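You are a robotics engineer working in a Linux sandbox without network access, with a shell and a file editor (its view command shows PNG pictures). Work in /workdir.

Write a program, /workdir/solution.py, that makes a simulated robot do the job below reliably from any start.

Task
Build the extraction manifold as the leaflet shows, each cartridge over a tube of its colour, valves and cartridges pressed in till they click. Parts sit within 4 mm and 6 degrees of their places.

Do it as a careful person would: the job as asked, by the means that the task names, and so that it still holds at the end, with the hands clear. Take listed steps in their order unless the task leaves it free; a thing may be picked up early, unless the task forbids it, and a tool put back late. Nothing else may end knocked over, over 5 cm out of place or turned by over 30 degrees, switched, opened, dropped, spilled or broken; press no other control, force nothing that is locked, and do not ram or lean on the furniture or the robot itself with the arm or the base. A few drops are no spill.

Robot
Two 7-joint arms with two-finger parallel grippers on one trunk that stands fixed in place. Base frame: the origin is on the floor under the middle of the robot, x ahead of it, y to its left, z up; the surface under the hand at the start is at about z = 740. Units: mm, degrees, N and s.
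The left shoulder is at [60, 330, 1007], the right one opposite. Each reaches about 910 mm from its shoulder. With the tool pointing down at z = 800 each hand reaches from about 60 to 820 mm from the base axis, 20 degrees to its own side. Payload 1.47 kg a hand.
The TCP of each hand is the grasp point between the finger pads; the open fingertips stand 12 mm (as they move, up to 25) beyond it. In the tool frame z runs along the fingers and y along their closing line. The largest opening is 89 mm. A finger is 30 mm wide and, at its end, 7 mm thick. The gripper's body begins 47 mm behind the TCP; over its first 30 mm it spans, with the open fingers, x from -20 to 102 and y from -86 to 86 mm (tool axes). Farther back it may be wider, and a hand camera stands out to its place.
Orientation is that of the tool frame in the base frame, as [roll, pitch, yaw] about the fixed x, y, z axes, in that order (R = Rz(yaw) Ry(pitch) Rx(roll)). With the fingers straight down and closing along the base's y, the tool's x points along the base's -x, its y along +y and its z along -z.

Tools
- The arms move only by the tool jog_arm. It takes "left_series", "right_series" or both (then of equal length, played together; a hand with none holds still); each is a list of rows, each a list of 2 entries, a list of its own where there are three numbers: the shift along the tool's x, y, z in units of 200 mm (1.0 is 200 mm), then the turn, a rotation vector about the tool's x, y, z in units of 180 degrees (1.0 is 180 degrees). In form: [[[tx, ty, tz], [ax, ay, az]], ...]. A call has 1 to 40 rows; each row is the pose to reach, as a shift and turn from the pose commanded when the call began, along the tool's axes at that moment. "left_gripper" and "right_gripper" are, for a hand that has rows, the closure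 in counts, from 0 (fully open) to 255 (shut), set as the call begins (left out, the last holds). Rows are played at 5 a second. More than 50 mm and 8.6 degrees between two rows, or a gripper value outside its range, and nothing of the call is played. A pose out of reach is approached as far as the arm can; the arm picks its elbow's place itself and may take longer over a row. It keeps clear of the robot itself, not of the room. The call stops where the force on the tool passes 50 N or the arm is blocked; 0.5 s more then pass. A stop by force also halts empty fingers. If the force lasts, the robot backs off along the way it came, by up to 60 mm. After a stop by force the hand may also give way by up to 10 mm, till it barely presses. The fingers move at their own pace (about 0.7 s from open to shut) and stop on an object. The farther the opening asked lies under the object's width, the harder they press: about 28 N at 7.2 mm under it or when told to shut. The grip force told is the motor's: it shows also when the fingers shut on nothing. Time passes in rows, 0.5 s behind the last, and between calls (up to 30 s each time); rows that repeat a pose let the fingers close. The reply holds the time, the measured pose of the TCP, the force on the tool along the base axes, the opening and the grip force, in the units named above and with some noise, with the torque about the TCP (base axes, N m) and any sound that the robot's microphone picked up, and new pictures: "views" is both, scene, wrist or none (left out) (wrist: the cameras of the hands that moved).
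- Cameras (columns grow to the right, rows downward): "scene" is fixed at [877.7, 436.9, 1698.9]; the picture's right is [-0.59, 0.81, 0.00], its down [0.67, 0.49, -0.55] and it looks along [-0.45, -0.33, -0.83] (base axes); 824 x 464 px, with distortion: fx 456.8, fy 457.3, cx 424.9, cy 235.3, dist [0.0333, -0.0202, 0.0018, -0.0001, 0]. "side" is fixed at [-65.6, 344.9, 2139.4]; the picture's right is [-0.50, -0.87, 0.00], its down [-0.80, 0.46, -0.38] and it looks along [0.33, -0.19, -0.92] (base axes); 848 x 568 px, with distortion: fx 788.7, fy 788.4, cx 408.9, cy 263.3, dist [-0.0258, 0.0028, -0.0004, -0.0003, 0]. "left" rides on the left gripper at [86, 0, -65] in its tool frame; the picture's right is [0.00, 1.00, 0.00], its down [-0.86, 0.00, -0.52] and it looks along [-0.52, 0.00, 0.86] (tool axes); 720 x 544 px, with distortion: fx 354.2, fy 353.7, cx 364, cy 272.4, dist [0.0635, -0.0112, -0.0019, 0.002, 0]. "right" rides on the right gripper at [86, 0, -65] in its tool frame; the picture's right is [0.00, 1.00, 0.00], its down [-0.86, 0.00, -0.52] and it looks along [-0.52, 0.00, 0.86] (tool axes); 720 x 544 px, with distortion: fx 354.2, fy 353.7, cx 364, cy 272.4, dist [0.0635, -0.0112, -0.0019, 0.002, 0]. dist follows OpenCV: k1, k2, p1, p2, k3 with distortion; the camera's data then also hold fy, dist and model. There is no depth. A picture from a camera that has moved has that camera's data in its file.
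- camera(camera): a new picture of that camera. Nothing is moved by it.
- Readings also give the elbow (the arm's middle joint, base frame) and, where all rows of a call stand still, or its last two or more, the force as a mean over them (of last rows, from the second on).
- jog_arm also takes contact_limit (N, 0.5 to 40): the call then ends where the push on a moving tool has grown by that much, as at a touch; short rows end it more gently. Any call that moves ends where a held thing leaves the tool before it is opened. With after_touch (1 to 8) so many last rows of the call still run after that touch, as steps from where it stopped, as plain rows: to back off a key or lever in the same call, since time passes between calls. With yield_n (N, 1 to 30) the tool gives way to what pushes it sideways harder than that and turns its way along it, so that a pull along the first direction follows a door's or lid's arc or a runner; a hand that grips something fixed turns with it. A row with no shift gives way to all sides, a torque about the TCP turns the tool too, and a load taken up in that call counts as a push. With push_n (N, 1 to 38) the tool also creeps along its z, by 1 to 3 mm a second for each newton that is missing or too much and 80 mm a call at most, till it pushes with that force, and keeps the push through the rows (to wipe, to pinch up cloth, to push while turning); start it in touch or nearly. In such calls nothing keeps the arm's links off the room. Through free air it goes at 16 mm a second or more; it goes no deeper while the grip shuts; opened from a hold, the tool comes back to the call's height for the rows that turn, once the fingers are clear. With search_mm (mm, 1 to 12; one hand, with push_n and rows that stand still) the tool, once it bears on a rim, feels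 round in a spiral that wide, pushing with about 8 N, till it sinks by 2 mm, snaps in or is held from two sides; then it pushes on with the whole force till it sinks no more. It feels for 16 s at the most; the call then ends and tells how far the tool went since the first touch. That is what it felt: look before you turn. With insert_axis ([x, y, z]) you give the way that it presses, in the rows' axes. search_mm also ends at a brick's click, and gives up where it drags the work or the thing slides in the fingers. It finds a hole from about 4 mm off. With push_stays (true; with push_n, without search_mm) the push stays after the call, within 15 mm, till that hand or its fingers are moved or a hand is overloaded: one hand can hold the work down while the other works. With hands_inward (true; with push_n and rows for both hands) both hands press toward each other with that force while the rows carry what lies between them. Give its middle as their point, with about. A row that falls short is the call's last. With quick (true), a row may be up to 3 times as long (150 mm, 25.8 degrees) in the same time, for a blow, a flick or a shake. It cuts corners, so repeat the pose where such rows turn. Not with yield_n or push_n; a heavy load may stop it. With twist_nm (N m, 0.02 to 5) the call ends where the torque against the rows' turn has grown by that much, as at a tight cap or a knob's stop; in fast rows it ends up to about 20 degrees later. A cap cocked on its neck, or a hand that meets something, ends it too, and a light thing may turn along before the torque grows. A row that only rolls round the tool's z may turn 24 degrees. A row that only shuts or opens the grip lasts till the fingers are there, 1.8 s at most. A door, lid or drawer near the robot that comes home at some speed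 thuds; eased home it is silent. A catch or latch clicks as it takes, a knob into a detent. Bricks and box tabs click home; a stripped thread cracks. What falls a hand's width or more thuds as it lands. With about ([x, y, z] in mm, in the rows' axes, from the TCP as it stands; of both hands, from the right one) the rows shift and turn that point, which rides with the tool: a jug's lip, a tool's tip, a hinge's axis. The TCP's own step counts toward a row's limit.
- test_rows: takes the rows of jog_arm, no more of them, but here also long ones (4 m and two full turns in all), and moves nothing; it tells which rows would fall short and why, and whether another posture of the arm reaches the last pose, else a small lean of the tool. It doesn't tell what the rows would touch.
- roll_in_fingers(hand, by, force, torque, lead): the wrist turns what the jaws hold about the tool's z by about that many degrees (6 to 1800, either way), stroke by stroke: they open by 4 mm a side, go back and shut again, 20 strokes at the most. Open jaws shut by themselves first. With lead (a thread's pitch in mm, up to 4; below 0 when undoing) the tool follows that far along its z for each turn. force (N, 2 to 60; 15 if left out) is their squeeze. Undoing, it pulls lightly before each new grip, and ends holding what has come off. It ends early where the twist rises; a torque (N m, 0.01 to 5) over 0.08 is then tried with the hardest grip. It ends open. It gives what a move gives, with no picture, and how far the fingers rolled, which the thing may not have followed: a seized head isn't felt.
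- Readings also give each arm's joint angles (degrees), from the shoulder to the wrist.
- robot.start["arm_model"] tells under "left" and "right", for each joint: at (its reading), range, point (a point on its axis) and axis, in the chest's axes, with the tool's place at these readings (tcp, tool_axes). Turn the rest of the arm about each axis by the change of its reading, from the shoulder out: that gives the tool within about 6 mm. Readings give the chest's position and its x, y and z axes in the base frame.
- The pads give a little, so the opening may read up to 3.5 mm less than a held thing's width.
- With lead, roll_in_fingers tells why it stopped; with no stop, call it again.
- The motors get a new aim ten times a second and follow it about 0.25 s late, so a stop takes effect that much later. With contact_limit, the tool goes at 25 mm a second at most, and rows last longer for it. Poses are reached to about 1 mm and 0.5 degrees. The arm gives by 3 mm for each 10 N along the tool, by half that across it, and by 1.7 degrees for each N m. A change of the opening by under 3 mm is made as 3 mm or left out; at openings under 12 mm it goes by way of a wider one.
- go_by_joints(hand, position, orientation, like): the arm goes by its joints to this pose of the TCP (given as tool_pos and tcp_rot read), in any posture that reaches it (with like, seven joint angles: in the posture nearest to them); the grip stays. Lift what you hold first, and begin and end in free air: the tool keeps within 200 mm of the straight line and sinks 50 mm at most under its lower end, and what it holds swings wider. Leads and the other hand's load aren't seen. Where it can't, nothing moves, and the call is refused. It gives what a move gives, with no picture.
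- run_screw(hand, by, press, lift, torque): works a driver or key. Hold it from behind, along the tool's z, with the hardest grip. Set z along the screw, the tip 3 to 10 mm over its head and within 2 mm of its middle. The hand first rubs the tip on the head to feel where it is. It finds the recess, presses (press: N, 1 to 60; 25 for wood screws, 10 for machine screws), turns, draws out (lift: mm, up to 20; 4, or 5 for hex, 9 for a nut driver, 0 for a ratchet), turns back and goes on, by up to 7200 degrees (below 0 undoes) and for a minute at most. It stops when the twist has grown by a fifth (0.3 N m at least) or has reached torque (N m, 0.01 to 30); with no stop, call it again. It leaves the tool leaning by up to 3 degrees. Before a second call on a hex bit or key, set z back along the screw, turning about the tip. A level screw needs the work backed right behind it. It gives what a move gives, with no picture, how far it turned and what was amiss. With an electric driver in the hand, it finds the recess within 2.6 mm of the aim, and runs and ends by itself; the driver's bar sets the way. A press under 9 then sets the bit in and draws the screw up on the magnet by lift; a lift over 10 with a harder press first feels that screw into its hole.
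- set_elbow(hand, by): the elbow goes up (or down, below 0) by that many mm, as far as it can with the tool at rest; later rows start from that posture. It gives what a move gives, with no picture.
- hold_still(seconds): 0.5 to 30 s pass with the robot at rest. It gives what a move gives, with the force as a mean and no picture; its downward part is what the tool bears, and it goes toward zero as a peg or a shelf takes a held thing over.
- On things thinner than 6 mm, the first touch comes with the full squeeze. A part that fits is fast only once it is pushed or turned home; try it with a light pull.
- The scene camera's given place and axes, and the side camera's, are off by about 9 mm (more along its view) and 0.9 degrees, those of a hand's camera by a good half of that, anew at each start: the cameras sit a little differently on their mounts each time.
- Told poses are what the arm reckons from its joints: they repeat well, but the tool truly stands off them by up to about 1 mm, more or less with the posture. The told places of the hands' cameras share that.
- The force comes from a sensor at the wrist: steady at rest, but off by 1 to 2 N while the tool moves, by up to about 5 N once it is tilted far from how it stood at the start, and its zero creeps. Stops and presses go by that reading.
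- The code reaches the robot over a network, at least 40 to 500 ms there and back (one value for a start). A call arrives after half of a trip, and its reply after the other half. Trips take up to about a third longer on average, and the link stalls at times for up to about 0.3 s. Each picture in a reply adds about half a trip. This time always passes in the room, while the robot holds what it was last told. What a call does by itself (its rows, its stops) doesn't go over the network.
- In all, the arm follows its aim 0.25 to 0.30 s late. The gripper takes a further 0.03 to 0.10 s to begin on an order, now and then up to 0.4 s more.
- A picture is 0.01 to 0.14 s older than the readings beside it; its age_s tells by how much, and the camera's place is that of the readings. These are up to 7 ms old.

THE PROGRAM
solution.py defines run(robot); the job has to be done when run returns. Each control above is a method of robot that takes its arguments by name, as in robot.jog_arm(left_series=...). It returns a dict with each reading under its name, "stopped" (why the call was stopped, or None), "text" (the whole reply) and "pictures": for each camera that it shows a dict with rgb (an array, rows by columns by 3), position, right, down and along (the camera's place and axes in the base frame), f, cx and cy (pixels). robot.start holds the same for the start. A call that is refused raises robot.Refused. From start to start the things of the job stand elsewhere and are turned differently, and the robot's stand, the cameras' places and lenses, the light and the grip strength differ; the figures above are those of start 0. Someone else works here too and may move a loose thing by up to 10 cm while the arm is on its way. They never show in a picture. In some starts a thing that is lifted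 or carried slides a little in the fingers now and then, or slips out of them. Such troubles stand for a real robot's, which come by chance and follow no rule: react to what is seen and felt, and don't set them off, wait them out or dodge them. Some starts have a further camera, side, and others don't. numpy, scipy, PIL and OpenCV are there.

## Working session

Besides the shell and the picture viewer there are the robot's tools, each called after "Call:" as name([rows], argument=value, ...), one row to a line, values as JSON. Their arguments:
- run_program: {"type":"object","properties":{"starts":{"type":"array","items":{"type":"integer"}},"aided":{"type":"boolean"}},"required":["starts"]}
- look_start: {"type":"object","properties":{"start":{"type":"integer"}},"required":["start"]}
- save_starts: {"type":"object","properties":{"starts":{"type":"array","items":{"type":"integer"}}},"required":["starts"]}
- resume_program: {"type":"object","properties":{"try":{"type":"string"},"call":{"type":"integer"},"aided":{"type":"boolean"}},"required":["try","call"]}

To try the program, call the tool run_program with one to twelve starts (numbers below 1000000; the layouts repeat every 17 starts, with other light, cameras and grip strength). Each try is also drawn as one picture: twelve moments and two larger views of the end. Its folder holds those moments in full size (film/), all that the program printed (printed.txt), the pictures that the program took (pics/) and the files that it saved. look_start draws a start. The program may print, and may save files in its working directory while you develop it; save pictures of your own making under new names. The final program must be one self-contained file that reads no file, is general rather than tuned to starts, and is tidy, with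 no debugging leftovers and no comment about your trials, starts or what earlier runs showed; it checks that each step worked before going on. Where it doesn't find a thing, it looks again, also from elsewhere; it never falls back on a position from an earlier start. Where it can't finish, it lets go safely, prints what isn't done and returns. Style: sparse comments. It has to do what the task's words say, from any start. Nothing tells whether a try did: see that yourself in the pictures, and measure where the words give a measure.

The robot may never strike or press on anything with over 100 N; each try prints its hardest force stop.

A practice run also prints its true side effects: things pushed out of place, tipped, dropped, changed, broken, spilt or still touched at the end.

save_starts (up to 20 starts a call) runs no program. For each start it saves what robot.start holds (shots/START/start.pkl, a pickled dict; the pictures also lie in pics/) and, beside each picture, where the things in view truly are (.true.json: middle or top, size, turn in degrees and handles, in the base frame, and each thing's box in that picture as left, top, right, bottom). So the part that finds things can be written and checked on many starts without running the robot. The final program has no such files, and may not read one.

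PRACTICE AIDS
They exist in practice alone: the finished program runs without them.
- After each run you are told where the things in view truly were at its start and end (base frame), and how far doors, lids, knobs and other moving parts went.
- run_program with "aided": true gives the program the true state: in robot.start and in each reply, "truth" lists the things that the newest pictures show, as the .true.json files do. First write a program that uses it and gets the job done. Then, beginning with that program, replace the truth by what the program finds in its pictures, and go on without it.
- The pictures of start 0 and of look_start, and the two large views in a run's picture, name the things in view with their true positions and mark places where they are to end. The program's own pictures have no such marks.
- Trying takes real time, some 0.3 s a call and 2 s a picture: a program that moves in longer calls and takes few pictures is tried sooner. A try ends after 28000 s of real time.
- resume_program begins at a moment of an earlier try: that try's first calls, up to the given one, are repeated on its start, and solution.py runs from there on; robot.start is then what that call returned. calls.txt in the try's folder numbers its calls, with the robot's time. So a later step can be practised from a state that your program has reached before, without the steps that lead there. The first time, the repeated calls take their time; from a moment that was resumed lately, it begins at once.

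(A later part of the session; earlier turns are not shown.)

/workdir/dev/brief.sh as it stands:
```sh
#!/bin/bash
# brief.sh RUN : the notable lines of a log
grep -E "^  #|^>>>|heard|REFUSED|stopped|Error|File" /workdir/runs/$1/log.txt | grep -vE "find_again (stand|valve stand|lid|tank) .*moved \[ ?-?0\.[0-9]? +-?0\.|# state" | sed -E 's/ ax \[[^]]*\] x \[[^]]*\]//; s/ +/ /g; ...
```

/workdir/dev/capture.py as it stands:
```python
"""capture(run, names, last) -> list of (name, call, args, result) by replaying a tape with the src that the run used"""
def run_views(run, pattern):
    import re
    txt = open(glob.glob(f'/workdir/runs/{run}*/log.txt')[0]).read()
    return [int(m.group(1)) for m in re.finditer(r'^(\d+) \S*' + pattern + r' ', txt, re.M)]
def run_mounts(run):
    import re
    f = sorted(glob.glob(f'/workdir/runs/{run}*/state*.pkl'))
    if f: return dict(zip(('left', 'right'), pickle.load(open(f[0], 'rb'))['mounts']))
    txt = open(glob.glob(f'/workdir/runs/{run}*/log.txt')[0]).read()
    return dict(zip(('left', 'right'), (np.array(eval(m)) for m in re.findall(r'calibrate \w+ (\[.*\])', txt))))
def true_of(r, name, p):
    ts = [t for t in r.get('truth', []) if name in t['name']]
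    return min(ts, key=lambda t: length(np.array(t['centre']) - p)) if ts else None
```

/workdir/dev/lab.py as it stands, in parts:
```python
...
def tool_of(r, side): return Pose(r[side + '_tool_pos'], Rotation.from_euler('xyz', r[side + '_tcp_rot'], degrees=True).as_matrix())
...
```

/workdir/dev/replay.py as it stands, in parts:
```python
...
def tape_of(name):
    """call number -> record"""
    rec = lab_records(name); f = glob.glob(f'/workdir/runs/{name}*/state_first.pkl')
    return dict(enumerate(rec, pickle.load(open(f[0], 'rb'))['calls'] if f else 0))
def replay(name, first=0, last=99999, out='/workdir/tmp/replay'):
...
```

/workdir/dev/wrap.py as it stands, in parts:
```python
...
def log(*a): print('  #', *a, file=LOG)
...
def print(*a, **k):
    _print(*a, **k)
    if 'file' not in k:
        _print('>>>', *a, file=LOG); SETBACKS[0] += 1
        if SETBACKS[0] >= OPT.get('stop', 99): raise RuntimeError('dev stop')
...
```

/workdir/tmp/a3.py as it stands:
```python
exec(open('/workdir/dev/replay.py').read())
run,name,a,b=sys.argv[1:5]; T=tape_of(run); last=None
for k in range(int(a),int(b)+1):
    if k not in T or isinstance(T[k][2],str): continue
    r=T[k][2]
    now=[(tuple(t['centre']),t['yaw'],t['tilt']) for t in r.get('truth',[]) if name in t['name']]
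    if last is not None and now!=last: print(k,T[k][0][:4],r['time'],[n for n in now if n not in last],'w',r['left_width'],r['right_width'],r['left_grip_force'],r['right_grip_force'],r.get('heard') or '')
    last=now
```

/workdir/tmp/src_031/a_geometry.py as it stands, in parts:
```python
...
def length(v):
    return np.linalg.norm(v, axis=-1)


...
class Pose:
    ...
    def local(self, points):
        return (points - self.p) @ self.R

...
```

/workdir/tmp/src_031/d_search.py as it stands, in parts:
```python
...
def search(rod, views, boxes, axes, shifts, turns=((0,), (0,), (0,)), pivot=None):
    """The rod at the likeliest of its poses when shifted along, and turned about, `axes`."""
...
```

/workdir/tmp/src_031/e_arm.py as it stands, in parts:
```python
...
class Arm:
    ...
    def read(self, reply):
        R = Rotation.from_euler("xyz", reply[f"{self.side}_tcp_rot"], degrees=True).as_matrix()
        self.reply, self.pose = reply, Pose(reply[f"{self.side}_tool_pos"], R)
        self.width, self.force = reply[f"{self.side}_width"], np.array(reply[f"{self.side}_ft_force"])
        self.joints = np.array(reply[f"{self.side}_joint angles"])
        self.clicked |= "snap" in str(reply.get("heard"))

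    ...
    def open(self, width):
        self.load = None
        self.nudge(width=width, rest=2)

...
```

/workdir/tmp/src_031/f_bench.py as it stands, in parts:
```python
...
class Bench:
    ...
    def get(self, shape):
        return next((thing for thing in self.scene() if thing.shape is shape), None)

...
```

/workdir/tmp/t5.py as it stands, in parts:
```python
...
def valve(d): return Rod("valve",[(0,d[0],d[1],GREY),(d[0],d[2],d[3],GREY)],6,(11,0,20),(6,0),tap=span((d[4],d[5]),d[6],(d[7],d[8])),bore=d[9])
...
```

```bash
cd /workdir && bash dev/brief.sh 031_start49 200 | sed -n '/measure_offered/,$p' | head -120
```

```text
measure_offered valve [ 482.4 -285.3 933.6] TRUE err [-0.6 -0.3 1.6] yaw -125.0 tilt 45 sup 0.80/155 shift [1.8 1.3 0. ] roll 115 tilt [-1. 0.9]
measure_held valve [541. 391.1 782. ] TRUE err [ 1. -0.9 0. ] yaw -104.0 tilt 1 sup 0.88/79 tipshift [-0.4 0.5 -0.1] roll -8.3 tilt [0.8 0.2]
measure_slide 2.16 yaw -113.0 tilt 0 sup 0.00/0.0
measure_held valve [541. 390.5 782.5] TRUE err [ 1. -0.5 -0.5] yaw -113.0 tilt 0 sup 0.85/74 tipshift [-0.5 -0.1 -0.1] roll 2.8 tilt [0.5 0.2]
>>> Setback: the tank is out of reach
survey valve stand[385, -39]0.93 stand[605, -39]0.95 stand[495, -39]0.82 leaflet[767, 176]0.81 blue cartridge[388, -229]0.95 red cartridge[341, 104]0.91 valve[290, -183]0.91 valve[292, -91]0.90 valve[
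grasp_for valve right final True open 34 yaw -180 lean 0 room 10.0
inspect_rod valve [ 495.3 -297. 745. ] TRUE err [0.3 1. 0. ] yaw -147.0 tilt 90 sup 0.93/199
grasp_for valve right final True open 34 yaw -180 lean 0 room 10.0
322 fetch>pick>grip r [ 502.9 -307.4 768.4] F [-2.4 -0.5 4.5] w 14.8 stops so far: 1, the hardest at 50 N stopped in row 2 (right hand): the force on the tool passed its limit 
measure_offered valve [ 485.9 -286.9 934. ] TRUE err [-0.1 0.1 1. ] yaw 137.0 tilt 45 sup 0.79/148 shift [ 4.3 -1.7 1. ] roll -127 tilt [-0.3 -0.8]
measure_held valve [541.3 390.6 782.6] TRUE err [ 0.3 -0.4 -0.4] yaw -102.0 tilt 0 sup 0.92/78 tipshift [-0.2 -0.1 -0.1] roll -10.0 tilt [ 0.3 -0.3]
measure_slide 0.22 yaw -102.0 tilt 0 sup 0.00/0.0
357 plug_in>press>bear l [570.3 254.2 907.1] F [ 1. -2.7 21.8] w 11.2 heard: snap stops so far: 1, the hardest at 50 N
press height -2.8 in True click True goal [571.8 254.5 909.8]
put ====================valve [569. 254.8 875.9] TRUE err [-0. -0.2 0.9] yaw -110.0 tilt 1 sup 0.00/0.0
grasp_for valve right final True open 34 yaw -180 lean 0 room 10.0
365 fetch>inspect_rod>views_of>travel REFUSED it found no way there; nothing moved
inspect_rod valve [300.2 -75.7 744.7] TRUE err [ 0.2 0.3 -0.3] yaw -15.0 tilt 90 sup 0.90/198
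grasp_for valve right final True open 35 yaw -180 lean 0 room 10.0
376 fetch>pick>grip r [304. -63.3 768.7] F [-1.2 0.6 0. ] w 15.1 stops so far: 2, the hardest at 50 N stopped in row 3 (right hand): the force on the tool passed its limit 
measure_offered valve [ 483.4 -285.7 933.9] TRUE err [0.4 0.3 0.9] yaw -127.0 tilt 45 sup 0.86/151 shift [ 2.8 2.3 -0.1] roll 117 tilt [-0.2 0.4]
measure_held valve [541.1 390.6 782.2] TRUE err [ 0.1 -0.4 0.2] yaw -102.0 tilt 0 sup 0.88/77 tipshift [-0.3 0.2 -0. ] roll 11.1 tilt [-0. -0.]
measure_slide 0.35 yaw -101.0 tilt 0 sup 0.00/0.0
410 plug_in>press>bear l [564.7 209.5 909.1] F [ 1.5 -1.1 14.6] w 11.5 heard: snap stops so far: 2, the hardest at 50 N
press height -1.1 in True click True goal [565.8 209. 909.9]
put ====================valve [559.8 209.5 875.9] TRUE err [0.8 0.5 0.9] yaw -97.0 tilt 2 sup 0.00/0.0
grasp_for valve right final True open 32 yaw -180 lean 0 room 10.0
inspect_rod valve [395.3 249.5 749.5] TRUE err [-0.7 1.5 1.5] yaw -66.0 tilt 90 sup 0.92/198
grasp_for valve right final True open 32 yaw -180 lean 0 room 10.0
measure_offered valve [ 465.2 -293.2 940.1] TRUE err [ 0.2 -0.2 1.1] yaw 13.0 tilt 46 sup 0.87/143 shift [ 4.2 2.3 -0.5] roll -17 tilt [ 1. -0.5]
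441 plug_in>gauge>travel l [ 399.9 517.6 1048.2] F [ 0. -0.5 1.1] w 0.0 heard: thud stops so far: 2, the hardest at 50 N stopped (left hand): the held thing left the tool; the commanded pose 
>>> Setback: the valve slipped out of the left hand
find_again lid [538. 214.6 859.3] yaw -101.3 TRUE err [0. 0.6 1.3] yaw -101.0 tilt 0 sup 0.90/664 moved [-1.7 1.1 1. ]
survey valve stand[385, -39]0.88 stand[605, -39]0.95 stand[495, -38]0.78 leaflet[767, 176]0.84 blue cartridge[388, -228]0.93 blue cartridge[454, -101]0.91 red cartridge[341, 105]0.91 valve[354, 173]0.
grasp_for valve right final True open 32 yaw -180 lean 0 room 10.0
inspect_rod valve [ 307.6 -181.7 749.3] TRUE err [0.6 0.3 1.3] yaw 104.0 tilt 90 sup 0.93/191
grasp_for valve right final True open 32 yaw -180 lean 0 room 10.0
measure_offered valve [ 463.9 -289. 938.3] TRUE err [-0.1 -0. 1.3] yaw -6.0 tilt 45 sup 0.75/154 shift [ 0.9 2.2 -0.8] roll 8 tilt [-0.4 0.2]
measure_held valve [542.5 390.7 782.1] TRUE err [ 0.5 -0.3 0.1] yaw -101.0 tilt 0 sup 0.84/75 tipshift [-1.6 -0.4 -0.1] roll 10.5 tilt [ 0.1 -0.2]
>>> Setback: the left arm found no free way
survey valve stand[385, -39]0.79 stand[605, -39]0.95 stand[495, -39]0.85 leaflet[767, 176]0.87 blue cartridge[388, -229]0.94 blue cartridge[454, -101]0.92 valve[474, -292]0.91 red cartridge[341, 104]0
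grasp_for valve right final True open 28 yaw -180 lean 0 room 10.0
inspect_rod valve [ 481.6 -307.1 749.4] TRUE err [-0.4 0.9 0.4] yaw 29.0 tilt 90 sup 0.93/197
grasp_for valve right final True open 28 yaw -180 lean 0 room 10.0
measure_offered valve [ 463.8 -290.4 937.6] TRUE err [-0.2 -0.4 0.6] yaw -8.0 tilt 45 sup 0.77/147 shift [1.1 0.4 0.4] roll 12 tilt [-0.5 -0. ]
measure_held valve [541.6 390.1 782.7] TRUE err [ 0.6 0.1 -0.3] yaw -102.0 tilt 1 sup 0.86/87 tipshift [-1.2 0.2 -0.1] roll -20.3 tilt [ 0.4 -0.2]
find_again lid [537.7 213.7 858.4] yaw -101.3 TRUE err [-0.3 -0.3 0.4] yaw -101.0 tilt 0 sup 0.93/134 moved [-0.2 -1.1 -0.9]
measure_slide 0.21 yaw -102.0 tilt 0 sup 0.00/0.0
558 plug_in>press>bear l [549.5 164.8 907.7] F [ 1.3 -0.7 21.2] w 12.0 heard: snap stops so far: 2, the hardest at 50 N
press height -1.8 in True click True goal [550.2 164.9 909.6]
put ====================valve [548.8 164.5 875.8] TRUE err [-0.2 0.5 0.8] yaw -102.0 tilt 3 sup 0.00/0.0
grasp_for valve right final True open 34 yaw -180 lean 0 room 10.0
inspect_rod valve [364.5 187.9 746.3] TRUE err [-0.5 0.9 1.3] yaw -25.0 tilt 90 sup 0.92/210
grasp_for valve right final True open 35 yaw -180 lean 0 room 10.0
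measure_offered valve [ 462.6 -285. 934.1] TRUE err [-0.4 -0. 1.1] yaw -126.0 tilt 45 sup 0.82/160 shift [ 1.1 1.8 -0.9] roll 116 tilt [-0.5 0.8]
measure_held valve [542.1 390.8 782. ] TRUE err [ 1.1 -0.2 -0. ] yaw -103.0 tilt 0 sup 0.88/83 tipshift [-0.8 0.7 -0.1] roll -19.4 tilt [ 0.4 -0.2]
measure_slide 0.16 yaw -102.0 tilt 0 sup 0.00/0.0
607 plug_in>press>bear l [522.9 263.6 907.2] F [ 1.2 -1.6 20.4] w 12.0 heard: snap stops so far: 2, the hardest at 50 N
press height -2.7 in True click True goal [523.8 263.7 909.8]
put ====================valve [520.4 264.3 876.1] TRUE err [-0.6 -0.7 1.1] yaw -105.0 tilt 3 sup 0.00/0.0
grasp_for valve right final False open 45 yaw 114 lean 15 room 0.4
inspect_rod valve [433.6 -43.1 749.2] TRUE err [-0.4 0.9 1.2] yaw 146.0 tilt 90 sup 0.92/183
grasp_for valve right final False open 45 yaw 114 lean 15 room -0.3
624 fetch>pick>rise r [435.3 -40.6 898. ] F [-1.6 0. -0.5] w 0.0 stops so far: 2, the hardest at 50 N stopped in row 5 (right hand): the held thing left the tool; the comma
>>> Setback: the valve slipped out of the right hand
survey valve stand[385, -39]0.79 stand[604, -39]0.93 stand[495, -39]0.86 leaflet[767, 177]0.84 blue cartridge[388, -229]0.95 blue cartridge[454, -101]0.92 red cartridge[341, 105]0.89 red cartridge[682
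>>> Setback: no valve is to be had
survey valve stand[385, -39]0.91 stand[604, -39]0.95 stand[495, -39]0.77 leaflet[767, 177]0.84 blue cartridge[387, -228]0.95 blue cartridge[453, -101]0.90 red cartridge[682, -6]0.90 red cartridge[341,
>>> Setback: no valve is to be had
survey valve stand[385, -39]0.93 stand[604, -39]0.94 stand[495, -39]0.84 leaflet[767, 176]0.76 blue cartridge[388, -228]0.94 red cartridge[341, 105]0.91 yellow cartridge[510, -212]0.89 blue cartridge[
>>> Setback: no valve is to be had
survey valve stand[385, -39]0.88 stand[604, -39]0.95 stand[495, -38]0.76 leaflet[767, 176]0.82 blue cartridge[388, -228]0.93 blue cartridge[454, -101]0.92 red cartridge[341, 104]0.90 yellow cartridge[
>>> Setback: no valve is to be had
survey valve stand[385, -39]0.94 stand[605, -39]0.96 stand[495, -39]0.84 leaflet[767, 176]0.82 blue cartridge[388, -229]0.95 red cartridge[341, 105]0.91 yellow cartridge[510, -212]0.89 blue cartridge[
>>> Setback: no valve is to be had
>>> Not done: the valve is not put in
 File "solution.py", line 2017, in run
 File "solution.py", line 1911, in run
 File "solution.py", line 1904, in report
 File "solution.py", line 1975, in print
 if SETBACKS[0] >= OPT.get('stop', 99): raise RuntimeError('dev stop')
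RuntimeError: dev stop
```

```bash
cd /workdir && cat > tmp/a4.py <<'E'
"""where dropped parts came to rest"""
exec(open('/workdir/dev/replay.py').read())
import re
for f in sorted(sum((glob.glob(f'/workdir/runs/{a}*/log.txt') for a in sys.argv[1:]),[])):
    txt=open(f).read(); run=f.split('/')[-2]
    hits=list(re.finditer(r'^(\d+) (\S+) .*\n(?:  #.*\n)*>>> Setback: the (.*) slipped out of the (\w+)',txt,re.M))
    if not hits: continue
    try: T=tape_of(run+'/'[:0])
    except Exception as e: print(run,'no tape'); T={}
    for m in hits:
        k=int(m.group(1)); name=m.group(3).split()[-1]; side=m.group(4)
        if k+8 not in T: print(run,k,m.group(2),m.group(3),side); continue
        ok=lambda j: not isinstance(T[j][2],str)
        b=next(j for j in range(k-1,0,-1) if ok(j)); a=next(j for j in range(k+6,k+20) if ok(j))
        B=[t for t in T[b][2].get('truth',[]) if name in t['name']]; A=[t for t in T[a][2].get('truth',[]) if name in t['name']]
        ch=[(x['centre'],y['centre'],y['tilt']) for x,y in zip(B,A) if length(np.array(x['centre'])-y['centre'])>10]
        print(run,k,m.group(2),m.group(3),side,'w',T[b][2][side+'_width'],'hand',T[k][2][side+'_tool_pos'],ch)
    del T
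E
python3 tmp/a4.py 02 030 031
```

```text
029_start2 242 survey>overview>travel lid left
030_start2 424 plug_in>aim>travel>rise valve left
030_start39 62 put_plate>pick>rise rack left
031_start48 395 fetch>hand_over>look valve right w 10.4 hand [435.1, -310.0, 940.1] [([432.0, -282.0, 929.0], [164.0, 157.0, 55.0], 90)]
031_start48 494 put_away>lay_down>set_down>travel valve right w 15.2 hand [495.0, -286.8, 912.2] [([494.0, -285.0, 888.0], [550.0, -424.0, 745.0], 90)]
031_start49 441 plug_in>gauge>travel valve left w 11.5 hand [399.9, 517.6, 1048.2] [([330.0, 538.0, 1057.0], [483.0, 636.0, 749.0], 90)]
031_start49 624 fetch>pick>rise valve right w 34.8 hand [435.3, -40.6, 898.0] [([436.0, -41.0, 751.0], [479.0, -25.0, 791.0], 90)]
031_start60 207 put_plate>pick>rise lid left w 13.9 hand [451.2, 573.2, 951.3] [([451.0, 573.0, 770.0], [440.0, 551.0, 770.0], 0)]
031_start62 209 put_plate>pick>rise lid left w 14.0 hand [355.6, 533.4, 905.6] [([354.0, 533.0, 770.0], [364.0, 540.0, 770.0], 0)]
031_start62 392 put_away>tip_down>set_down>travel valve left w 11.5 hand [474.8, -159.4, 936.9] [([455.0, -163.0, 967.0], [525.0, -434.0, 745.0], 90)]
```

```bash
cd /workdir && bash dev/brief.sh 031_start62 200 | sed -n '/slipped/,$p' | head -70; python3 tmp/a3.py 031_start49 valve 615 640; sed -n '/^616 /,/^626 /p' runs/031_start49/log.txt | cut -c1-200
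```

```text
>>> Setback: the lid slipped out of the left hand
survey valve stand[335, 9]0.83 stand[587, 61]0.68 stand[446, 9]0.50 lid[365, 540]0.81 leaflet[681, 369]0.68 blue cartridge[288, -237]0.95 blue cartridge[394, -159]0.93 valve[392, 189]0.88 valve[311, 1
put ====================lid [565.6 288.5 859.8] yaw -90.6 TRUE err [ 1.6 -1.5 1.8] yaw -91.0 tilt 0 sup 0.00/0.0
calibrate True [2.7, 0.78, 4.01, -0.12, -0.29, -0.24]
grasp_for valve right final True open 32 yaw -180 lean 0 room 10.0
inspect_rod valve [ 537.4 -170.5 747.8] TRUE err [ 0.4 0.5 -0.2] yaw 125.0 tilt 90 sup 0.88/188
grasp_for valve right final True open 32 yaw -180 lean 0 room 10.0
measure_offered valve [ 454.3 -190.7 941.5] TRUE err [ 0.3 -0.7 2.5] yaw -11.0 tilt 47 sup 0.80/156 shift [ 4.6 2.5 -2. ] roll 16 tilt [ 1.2 -0.2]
measure_held valve [554.2 469.3 782.8] TRUE err [ 1.2 -0.7 0.8] yaw -91.0 tilt 0 sup 0.87/87 tipshift [-2.4 -0.6 -0.1] roll -8.9 tilt [ 0.5 -0.1]
measure_slide 0.62 yaw -91.0 tilt 0 sup 0.00/0.0
314 plug_in>press>bear l [586.4 335.7 908. ] F [ 1.9 -0.9 18. ] w 11.2 heard: snap
press height -2.0 in True click True goal [587.2 335.8 909.8]
put ====================valve [586.2 334.9 876. ] TRUE err [ 0.2 -1.1 1. ] yaw -98.0 tilt 2 sup 0.00/0.0
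grasp_for valve right final True open 34 yaw -180 lean 0 room 10.0
find_again valve stand [335.1 12.4 739. ] yaw 90.0 sup 0.77/156 moved [-0. 3.6 -2.1]
inspect_rod valve [306. 209.1 743.6] TRUE err [ 0. 0.1 -1.4] yaw 28.0 tilt 90 sup 0.94/198
grasp_for valve right final True open 34 yaw -180 lean 0 room 10.0
measure_offered valve [ 453.5 -185.3 934.2] TRUE err [ 0.5 -0.3 1.2] yaw -126.0 tilt 45 sup 0.72/154 shift [3.4 1.6 0.1] roll 117 tilt [-0.3 0.4]
measure_held valve [552.5 468.6 782.5] TRUE err [ 1.5 -0.4 0.5] yaw -91.0 tilt 1 sup 0.91/85 tipshift [-0.5 -1.1 -0.1] roll 11.2 tilt [0.7 0.7]
measure_slide 0.10 yaw -89.0 tilt 0 sup 0.00/0.0
362 plug_in>press>bear l [590.9 290.2 909.2] F [ 1.6 -0.8 9.8] w 11.2 heard: snap
press height -1.5 in True click True goal [592. 290.8 910.6]
put ====================valve [585.7 289.2 876.2] TRUE err [ 0.7 -0.8 1.2] yaw -82.0 tilt 2 sup 0.00/0.0
grasp_for valve right final True open 26 yaw -180 lean 0 room 4.1
inspect_rod valve [409.5 188.3 746.7] TRUE err [ 0.5 0.3 -1.3] yaw 90.0 tilt 90 sup 0.91/189
grasp_for valve right final True open 26 yaw -180 lean 0 room 4.6
measure_offered valve [ 455.2 -192. 940.8] TRUE err [ 0.2 -1. 1.8] yaw 0.0 tilt 46 sup 0.77/157 shift [ 6.5 1.7 -1.5] roll 1 tilt [ 0.6 -0.4]
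>>> Setback: the tank is out of reach
392 put_away>tip_down>set_down>travel l [ 474.8 -159.4 936.9] F [-1.8 -0.3 -0.4] w 0.0 heard: thud stopped (left hand): the held thing left the tool; the commanded pose 
>>> Setback: the valve slipped out of the left hand
survey valve stand[335, 9]0.73 stand[587, 60]0.80 stand[446, 10]0.62 leaflet[681, 369]0.73 blue cartridge[288, -237]0.94 valve[277, -73]0.92 yellow cartridge[265, 102]0.89 valve[538, -418]0.86 blue ca
grasp_for valve right final True open 34 yaw -180 lean 0 room 10.0
inspect_rod valve [ 526.4 -432.7 744.7] TRUE err [ 1.4 1.3 -0.3] yaw 153.0 tilt 90 sup 0.94/188
grasp_for valve right final True open 34 yaw -180 lean 0 room 10.0
measure_offered valve [ 453.7 -186.3 933.3] TRUE err [-0.3 -1.3 1.3] yaw -124.0 tilt 45 sup 0.76/149 shift [3.6 1.7 1.1] roll 115 tilt [-0.7 0.5]
>>> Setback: the tank is out of reach
436 recover>put_away>tip_down>set_down>travel REFUSED it found no way there; nothing moved
survey valve stand[335, 9]0.76 stand[587, 60]0.76 stand[446, 9]0.59 leaflet[681, 369]0.73 blue cartridge[288, -237]0.94 valve[276, -73]0.93 blue cartridge[394, -159]0.92 yellow cartridge[265, 101]0.89
grasp_for valve right final True open 34 yaw -180 lean 0 room 10.0
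inspect_rod valve [ 485.7 -198.1 744.8] TRUE err [ 0.7 0.9 -0.2] yaw -139.0 tilt 90 sup 0.92/199
grasp_for valve right final True open 34 yaw -180 lean 0 room 10.0
measure_offered valve [ 476.9 -186. 935. ] TRUE err [-0.1 -1. 2. ] yaw 129.0 tilt 45 sup 0.81/154 shift [ 4.1 -2.9 0. ] roll -121 tilt [-0. -0.8]
>>> Setback: the tank is out of reach
survey valve stand[335, 10]0.77 stand[586, 59]0.82 stand[446, 9]0.62 leaflet[681, 370]0.71 blue cartridge[289, -237]0.94 blue cartridge[394, -159]0.94 valve[277, -73]0.94 yellow cartridge[265, 101]0.8
grasp_for valve right final True open 34 yaw -180 lean 0 room 10.0
inspect_rod valve [ 460.6 -215.2 744.7] TRUE err [ 0.6 0.8 -0.3] yaw -141.0 tilt 90 sup 0.93/188
grasp_for valve right final True open 34 yaw -180 lean 0 room 10.0
measure_offered valve [ 515.5 -147.5 935.3] TRUE err [ 0.5 -0.5 1.3] yaw -118.0 tilt 44 sup 0.81/170 shift [ 1.9 0.8 -0.1] roll 110 tilt [-1.2 0.2]
>>> Setback: the tank is out of reach
531 recover>put_away>tip_down>set_down>travel REFUSED it found no way there; nothing moved
survey valve stand[335, 9]0.84 stand[586, 59]0.84 stand[446, 9]0.68 leaflet[681, 371]0.71 blue cartridge[288, -237]0.94 valve[276, -73]0.93 blue cartridge[394, -159]0.93 yellow cartridge[265, 101]0.86
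grasp_for valve right final True open 28 yaw -180 lean 0 room 10.0
inspect_rod valve [ 471.4 -206.7 748.8] TRUE err [ 0.4 1.3 -0.2] yaw 39.0 tilt 90 sup 0.94/198
grasp_for valve right final True open 28 yaw -180 lean 0 room 10.0
measure_offered valve [ 454.5 -189.9 939.5] TRUE err [ 0.5 -0.9 1.5] yaw -11.0 tilt 44 sup 0.77/153 shift [ 2.5 -0.3 -1.3] roll 15 tilt [-1.2 -0.2]
>>> Setback: the tank is out of reach
>>> Not done: the valve is not put in
>>> Not done: the valve is not put in
>>> Not done: the valve is not put in
 File "solution.py", line 2017, in run
 File "solution.py", line 1911, in run
 File "solution.py", line 1904, in report
 File "solution.py", line 1975, in print
 if SETBACKS[0] >= OPT.get('stop', 99): raise RuntimeError('dev stop')
RuntimeError: dev stop
622 jog_ 1533.4 [((434.0, -44.0, 748.0), 147.0, 90)] w 18.8 34.8 0.0 28.2 
623 jog_ 1535.0 [((436.0, -41.0, 751.0), 147.0, 90)] w 18.8 34.8 0.1 28.4 
624 jog_ 1536.5 [((479.0, -25.0, 791.0), -155.0, 90)] w 18.8 0.0 0.1 21.2 
616 fetch>inspect_rod>views_of>travel r [444.7 -62.5 931. ] F [-1.2  0.2 -0.1] w 88.8   stops so far: 2, the hardest at 50 N
617 fetch>inspect_rod>views_of>look r [444.6 -62.5 931.1] F [-1.2  0.3 -0.1] w 88.8 PIC  stops so far: 2, the hardest at 50 N
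  # find_again valve stand [385.4 -38.8 742.5] yaw 90.1 sup 0.88/268 moved [ 0.6 -0.   0.6]
  # find_again stand [495.4 -38.4 739.6] yaw 90.1 sup 0.92/258 moved [ 0.8  0.2 -0.1]
  # inspect_rod valve [433.6 -43.1 749.2] ax [0.56, 0.83, 0.01] x [0.58, -0.4, 0.71] TRUE err [-0.4  0.9  1.2] yaw 146.0 tilt 90 sup 0.92/183
  # grasp_for valve right final False open 45 yaw 114 lean 15 room -0.3
618 fetch>pick>travel r [433.9 -42.8 910.8] F [-2.  -0.1 -0.3] w 88.8   stops so far: 2, the hardest at 50 N
619 fetch>pick>jog r [433.9 -43.  879.1] F [-1.6  0.   0. ] w 44.9   stops so far: 2, the hardest at 50 N
620 pick>descend>feel>jog r [434.2 -42.3 793.7] F [-1.6 -0.1  0.3] w 44.9   stops so far: 2, the hardest at 50 N
621 pick>descend>feel>jog r [434.3 -42.9 769.3] F [-1.4  0.1  0. ] w 44.9   stops so far: 2, the hardest at 50 N
622 fetch>pick>grip r [434.3 -43.  769.3] F [-1.3  0.1  0.1] w 34.8   stops so far: 2, the hardest at 50 N
623 fetch>pick>draw_out r [436.2 -39.9 772. ] F [-1.4 -0.3  0. ] w 34.8   stops so far: 2, the hardest at 50 N
624 fetch>pick>rise r [435.3 -40.6 898. ] F [-1.6  0.  -0.5] w 0.0   stops so far: 2, the hardest at 50 N stopped in row 5 (right hand): the held thing left the tool; the comma
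>>> Setback: the valve slipped out of the right hand
625 recover>open l [ 329.9  540.1 1089.5] F [ 0.4 -0.4  2.1] w 30.0   stops so far: 2, the hardest at 50 N
626 recover>open r [435.7 -40.5 898.2] F [-1.4 -0.1  0. ] w 30.0   stops so far: 2, the hardest at 50 N
```

```bash
cd /workdir && cat > dev/slides.py <<'E'
"""slides.py RUNS: changes of a held thing's place in the hand, while off the bench and not pressing"""
exec(open('/workdir/dev/replay.py').read())
import re
for f in sorted(sum((glob.glob(f'/workdir/runs/{a}*/log.txt') for a in sys.argv[1:]),[])):
    run=f.split('/')[-2]; T=tape_of(run); names=dict((int(a),b) for a,b in re.findall(r'^(\d+) (\S+)',open(f).read(),re.M))
    print(run); last={}
    for k in sorted(T):
        r=T[k][2]
        if isinstance(r,str) or 'truth' not in r: continue
        for side in ('left','right'):
            tool=tool_of(r,side); now=None
            if r[side+'_grip_force']>15 and r[side+'_width']>4:
                t=min(r['truth'],key=lambda t:length(tool.p-t['centre']))
                if length(tool.p-t['centre'])<70: now=(t['name'],tool.local(np.array(t['centre'])),r[side+'_width'],t['tilt'],r['time'])
            was=last.get(side); last[side]=now
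            if was and not re.search('bear|feel|grip',names.get(k,'')):
                if now and now[0]==was[0] and (length(now[1]-was[1])>2.3 or abs(now[2]-was[2])>1.5): print('   slide',k,names.get(k),side,now[0],'from',was[1].round(1),'by',(now[1]-was[1]).round(1),'w',was[2],now[2],'tilt',was[3],now[3],'t',r['time'])
                if not now and 'open' not in names.get(k,'') and r[side+'_width']<5: print('   DROP',k,names.get(k),side,was[0],was[1].round(1),'w',was[2],'t',r['time'])
    del T
E
python3 dev/slides.py 031
```

```text
031_start46
   slide 577 fetch>pick>rise right slip valve from [-12.8  -0.1  21.5] by [0.  1.5 1.5] w 17.9 15.2 tilt 90 90 t 1429.4
031_start47
   slide 208 put_plate>travel left manifold lid from [ 2.6 -0.8 41.9] by [-1.4  0.5  5.5] w 14.0 14.0 tilt 0 0 t 535.3
   slide 448 plug_in>gauge>travel left slip valve from [ 2.   0.9 35. ] by [-0.8 -1.1 -3.3] w 11.2 11.2 tilt 46 3 t 1027.0
031_start48
   slide 296 fetch>hand_over>travel right slip valve from [-12.5  -1.   12.6] by [ 4.7 -0.   3.8] w 11.6 11.6 tilt 46 45 t 793.5
   slide 393 fetch>hand_over>travel right slip valve from [-11.8   1.8  23.3] by [-0.2  1.3  4.2] w 15.2 10.4 tilt 90 45 t 1006.1
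   DROP 395 fetch>hand_over>look right slip valve [-12.    3.   27.5] w 10.4 t 1010.6
   DROP 494 put_away>lay_down>set_down>travel right slip valve [-0.4 -1.1 22.8] w 15.2 t 1274.5
031_start49
   DROP 441 plug_in>gauge>travel left slip valve [ 2.2  0.5 33. ] w 11.5 t 1076.8
   DROP 624 fetch>pick>rise right slip valve [-5.5  1.1 20.3] w 34.8 t 1536.5
031_start50
031_start52
   slide 329 plug_in>gauge>travel left slip valve from [ 6.8 -0.8 34.1] by [-1.1  2.   0.4] w 11.2 11.2 tilt 45 0 t 825.1
031_start54
031_start56
031_start58
031_start59
   slide 258 fetch>hand_over>travel>glide right slip valve from [-11.5  -2.   13.6] by [-1.3  3.4 -0.4] w 11.5 11.5 tilt 90 104 t 615.7
   slide 259 fetch>hand_over>travel>glide right slip valve from [-12.8   1.3  13.2] by [ 4.8 -3.  -0.7] w 11.5 11.5 tilt 104 45 t 622.4
   slide 308 fetch>hand_over>travel right slip valve from [-12.9  -1.7  21.9] by [ 3.6  0.8 -0.7] w 18.8 18.8 tilt 90 45 t 719.8
   slide 369 fetch>hand_over>travel right slip valve from [-12.7   0.5  13.7] by [ 2.2 -2.2 -1. ] w 11.5 11.5 tilt 91 46 t 859.0
   slide 431 fetch>hand_over>travel right slip valve from [-12.1  -1.8  22.2] by [ 3.6  0.9 -0.9] w 18.4 18.4 tilt 90 45 t 987.3
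   slide 483 put_away>lay_down>set_down>travel right slip valve from [ 2.8  0.2 14.8] by [-2.3 -0.6 -0.5] w 12.0 12.0 tilt 90 90 t 1094.5
   slide 639 fetch>hand_over>travel right red sorbent cartridge from [-10.8  -1.3  18.2] by [ 2.8  0.6 -0.9] w 15.1 15.1 tilt 88 43 t 1419.8
031_start60
   slide 58 put_plate>travel left collection rack from [ 1.4 -0.7 39.3] by [-0.3  0.6  4.3] w 13.6 13.6 tilt 0 0 t 177.0
   DROP 207 put_plate>pick>rise left manifold lid [-0.9 -0.2 37.6] w 13.9 t 546.1
   slide 309 plug_in>gauge>travel left slip valve from [ 2.3 -0.1 33. ] by [-4.8  0.3 -0.7] w 11.2 11.2 tilt 45 4 t 833.6
   slide 677 plug_in>gauge>jog left red sorbent cartridge from [-1.8  0.2 50.2] by [ 0.1 -2.   7.2] w 19.5 19.2 tilt 0 3 t 1712.3
031_start62
   DROP 209 put_plate>pick>rise left manifold lid [-1.4 -1.1 40.9] w 14.0 t 565.1
   DROP 392 put_away>tip_down>set_down>travel left slip valve [ 1.3  0.  34.9] w 11.5 t 1047.6
```

```bash
cd /workdir && cat > tmp/a5.py <<'E'
import re,glob,numpy as np
rows=[]
for f in sorted(glob.glob('/workdir/runs/03[01]*/log.txt')):
    t=open(f).read()
    for m in re.finditer(r'measure_held valve[^\n]*yaw (\S+) tilt \d+ sup[^\n]*roll (\S+) tilt[^\n]*\n((?:(?!measure_held|>>>).*\n)*?)  # put =+valve[^\n]*TRUE[^\n]*yaw (\S+) tilt (\d+)',t):
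        d=(float(m[4])-float(m[1])+180)%360-180
        rows.append((float(m[2]),d,f.split('/')[-2],m[5]))
for r in sorted(rows): print(r[0],r[1],r[2][-2:],r[3],end=' | ')
E
python3 tmp/a5.py; echo; sed -n '/^50[0-9] /,/>>>/p' runs/031_start49/log.txt | cut -c1-220 | head -30; grep -n -B6 "found no free way" runs/031_start49/log.txt runs/031_start59/log.txt | cut -c1-260
```

```text
-21.0 -4.0 56 2 | -20.3 0.0 49 3 | -19.4 -2.0 49 3 | -18.2 -5.0 56 1 | -10.0 -8.0 49 1 | -9.8 -8.0 56 2 | -9.2 -7.0 56 1 | -8.9 -7.0 62 2 | -8.7 -7.0 56 1 | -7.0 -13.0 52 5 | -6.9 -13.0 59 5 | -2.1 -5.0 47 3 | -1.1 -1.0 44 2 | -1.1 -1.0 48 3 | -1.0 -8.0 37 2 | -1.0 -1.0 58 3 | -0.9 -2.0 34 4 | -0.9 -2.0 44 3 | -0.9 -1.0 t2 2 | -0.9 -1.0 58 3 | -0.8 -1.0 34 5 | -0.8 -1.0 58 3 | -0.8 3.0 34 4 | -0.6 -1.0 46 4 | -0.6 -1.0 58 3 | -0.5 -2.0 47 4 | -0.5 -1.0 38 3 | -0.5 -1.0 46 1 | -0.5 -1.0 47 3 | -0.5 0.0 52 4 | -0.5 7.0 34 5 | -0.4 -3.0 35 6 | -0.4 -1.0 35 6 | -0.4 -1.0 37 1 | -0.4 -1.0 52 2 | -0.4 0.0 38 1 | -0.4 0.0 38 4 | -0.4 0.0 52 4 | -0.4 0.0 52 5 | -0.3 -9.0 35 4 | -0.3 -7.0 38 3 | -0.3 0.0 37 2 | -0.3 0.0 43 4 | -0.2 -1.0 37 3 | -0.2 -1.0 48 4 | -0.2 0.0 t2 4 | -0.2 0.0 43 4 | -0.2 0.0 43 4 | -0.2 0.0 46 4 | -0.2 0.0 60 3 | -0.1 -1.0 50 7 | -0.1 0.0 34 2 | -0.1 0.0 48 2 | -0.1 0.0 50 4 | -0.1 0.0 52 2 | -0.0 0.0 38 4 | 0.0 0.0 46 3 | -0.0 0.0 48 3 | 0.0 0.0 59 4 | -0.0 1.0 43 4 | -0.0 2.0 34 2 | -0.0 7.0 44 1 | 0.1 0.0 38 3 | 0.1 0.0 47 2 | 0.1 0.0 50 3 | 0.1 1.0 47 4 | 0.2 0.0 t2 2 | 0.3 0.0 60 4 | 0.3 1.0 35 5 | 0.3 1.0 47 3 | 0.3 9.0 43 2 | 0.4 0.0 48 5 | 0.4 0.0 60 3 | 0.4 1.0 44 3 | 0.4 1.0 50 4 | 0.4 1.0 58 3 | 0.4 2.0 t2 5 | 0.6 0.0 t2 2 | 0.6 0.0 50 4 | 0.6 2.0 60 3 | 0.7 0.0 44 2 | 0.7 1.0 37 3 | 0.8 1.0 46 4 | 0.8 1.0 60 3 | 0.9 0.0 60 4 | 0.9 1.0 50 2 | 1.2 2.0 56 4 | 1.5 2.0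 44 4 | 1.6 3.0 58 4 | 1.7 2.0 59 2 | 1.8 3.0 37 4 | 2.1 9.0 t2 2 | 2.2 3.0 43 3 | 2.6 2.0 59 5 | 2.7 4.0 46 5 | 3.2 5.0 59 1 | 6.9 13.0 59 2 | 11.1 5.0 49 2 | 11.2 9.0 62 2 | 
500 survey>overview>look l [ 346.   165.5 1078.3] F [ 0.2 -1.1  1.5] w 88.3 PIC  stops so far: 2, the hardest at 50 N
501 survey>overview>travel l [ 534.3  165.8 1058.9] F [0.2 0.3 1.8] w 88.3   stops so far: 2, the hardest at 50 N
502 survey>overview>look l [ 534.3  165.7 1059. ] F [0.2 0.2 1.8] w 88.3 PIC  stops so far: 2, the hardest at 50 N
503 survey>overview>travel l [ 534.   465.4 1058.6] F [0.3 0.4 1.9] w 88.3   stops so far: 2, the hardest at 50 N
504 survey>overview>look l [ 534.2  465.  1058.6] F [0.2 0.6 1.9] w 88.3 PIC  stops so far: 2, the hardest at 50 N
505 survey>overview>park>travel l [ 329.9  539.6 1090.1] F [ 0.  -0.5  1.8] w 88.3   stops so far: 2, the hardest at 50 N
506 survey>overview>travel r [ 346.1 -285.1 1078.3] F [-1.   0.3 -0.5] w 41.5   stops so far: 2, the hardest at 50 N
507 survey>overview>look r [ 346.1 -285.  1078.9] F [-0.8  0.8 -0.2] w 88.3 PIC  stops so far: 2, the hardest at 50 N
508 survey>overview>travel r [ 376.6   -5.9 1079.5] F [-1.   0.9 -0.2] w 88.3   stops so far: 2, the hardest at 50 N
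509 survey>overview>look r [ 376.    -5.  1078.4] F [-0.9  0.6 -0.2] w 88.3 PIC  stops so far: 2, the hardest at 50 N
510 survey>overview>travel r [ 534.1   -5.4 1058.8] F [-2.3 -0.4 -0.6] w 88.3   stops so far: 2, the hardest at 50 N
511 survey>overview>look r [ 534.1   -5.5 1058.8] F [-2.3 -0.5 -0.6] w 88.3 PIC  stops so far: 2, the hardest at 50 N
512 survey>overview>travel r [ 534.3 -285.4 1058.6] F [-2.2  0.  -0.5] w 88.3   stops so far: 2, the hardest at 50 N
513 survey>overview>look r [ 534.3 -285.3 1059.6] F [-2.2 -0.2 -0.7] w 88.3 PIC  stops so far: 2, the hardest at 50 N
  # find_again lid [537.9 214.8 859.3] yaw -101.3 TRUE err [-0.1  0.8  1.3] yaw -101.0 tilt 0 sup 0.86/650 moved [-0.1  0.2  0. ]
  # survey valve stand[385, -39]0.79 stand[605, -39]0.95 stand[495, -39]0.85 leaflet[767, 176]0.87 blue cartridge[388, -229]0.94 blue cartridge[454, -101]0.92 valve[474, -292]0.91 red cartridge[341, 104]0.89 red cartridg
  # grasp_for valve right final True open 28 yaw -180 lean 0 room 10.0
514 fetch>inspect_rod>views_of>travel r [ 440.3 -308.2  929.6] F [-2.3 -0.1 -0.9] w 88.3   stops so far: 2, the hardest at 50 N
515 fetch>inspect_rod>views_of>look r [ 440.8 -308.   930. ] F [-2.2 -0.3 -0.7] w 88.3 PIC  stops so far: 2, the hardest at 50 N
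516 fetch>inspect_rod>views_of>travel r [ 564.6 -301.1  913.7] F [-1.   0.5  0.3] w 88.3   stops so far: 2, the hardest at 50 N
517 fetch>inspect_rod>views_of>look r [ 564.7 -301.1  913.5] F [-1.1  0.3 -0.2] w 88.3 PIC  stops so far: 2, the hardest at 50 N
  # inspect_rod valve [ 481.6 -307.1  749.4] ax [0.49, -0.87, 0.01] x [-0.19, -0.09, 0.98] TRUE err [-0.4  0.9  0.4] yaw 29.0 tilt 90 sup 0.93/197
  # grasp_for valve right final True open 28 yaw -180 lean 0 room 10.0
518 fetch>pick>travel r [ 488.  -317.4  910. ] F [-1.   0.5 -0.3] w 88.3   stops so far: 2, the hardest at 50 N
519 fetch>pick>jog r [ 489.  -318.2  875.7] F [-1.1  0.2  0. ] w 28.1   stops so far: 2, the hardest at 50 N
520 pick>descend>feel>jog r [ 487.5 -317.   791.5] F [-1.4  0.5  0. ] w 28.1   stops so far: 2, the hardest at 50 N
521 pick>descend>feel>jog r [ 488.6 -318.   766.2] F [-1.3  0.4 -0.2] w 28.1   stops so far: 2, the hardest at 50 N
522 fetch>pick>grip r [ 488.5 -317.9  766.3] F [-1.5  0.4  0. ] w 11.5   stops so far: 2, the hardest at 50 N
523 fetch>pick>rise r [ 488.9 -318.4  910.4] F [-2.   0.4 -0.5] w 11.5   stops so far: 2, the hardest at 50 N
524 fetch>hand_over>travel r [ 464.9 -310.5  940. ] F [-0.9  1.2 -0.6] w 11.5   stops so far: 2, the hardest at 50 N
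runs/031_start49/log.txt-595-486 plug_in>gauge>jog l [544.  390.  815.2] F [-0.2 -0.4  1.7] w 11.5   stops so far: 2, the hardest at 50 N
runs/031_start49/log.txt-596-487 plug_in>gauge>feel>jog l [544.5 390.5 791.5] F [-0.1 -0.2  1.9] w 11.5  touch stops so far: 2, the hardest at 50 N
runs/031_start49/log.txt-597-488 plug_in>gauge l [544.1 389.9 816.2] F [-0.2 -0.7  1.8] w 11.5   stops so far: 2, the hardest at 50 N
runs/031_start49/log.txt-598-489 plug_in>gauge>look l [544.  390.2 816. ] F [-0.1 -0.5  1.4] w 11.5 PIC  stops so far: 2, the hardest at 50 N
runs/031_start49/log.txt-599-  # measure_held valve [542.5 390.7 782.1] ax [-0.01, 0.0, -1.0] x [-0.98, 0.21, 0.01] TRUE err [ 0.5 -0.3  0.1] yaw -101.0 tilt 0 sup 0.84/75 tipshift [-1.6 -0.4 -0.1] roll 10.5 tilt [ 0.1 -0.2]
runs/031_start49/log.txt-600-490 line_up>aim>travel>rise l [544.3 390.5 935.4] F [ 0.  -0.7  1.1] w 11.5   stops so far: 2, the hardest at 50 N
runs/031_start49/log.txt:601:>>> Setback: the left arm found no free way
--
runs/031_start59/log.txt-1083-873 fetch>pick>travel l [668.7 193.8 909.5] F [ 0.2 -0.4  1.1] w 88.8   stops so far: 1, the hardest at 50 N
runs/031_start59/log.txt-1084-874 fetch>pick>jog l [668.6 192.  877.1] F [ 0.2 -0.1  1.1] w 25.6   stops so far: 1, the hardest at 50 N
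runs/031_start59/log.txt-1085-875 pick>descend>feel>jog l [667.3 192.6 791.5] F [0.  0.1 1. ] w 25.6   stops so far: 1, the hardest at 50 N
runs/031_start59/log.txt-1086-876 pick>descend>feel>jog l [668.6 193.7 766.1] F [ 0.2 -0.5  1.7] w 25.6   stops so far: 1, the hardest at 50 N
runs/031_start59/log.txt-1087-877 fetch>pick>grip l [668.5 193.9 766.3] F [ 0.  -0.1  1.4] w 15.6   stops so far: 1, the hardest at 50 N
runs/031_start59/log.txt-1088-878 fetch>pick>rise l [667.1 193.6 909. ] F [0.2 0.1 0.9] w 15.1   stops so far: 1, the hardest at 50 N
runs/031_start59/log.txt:1089:>>> Setback: the left arm found no free way
```

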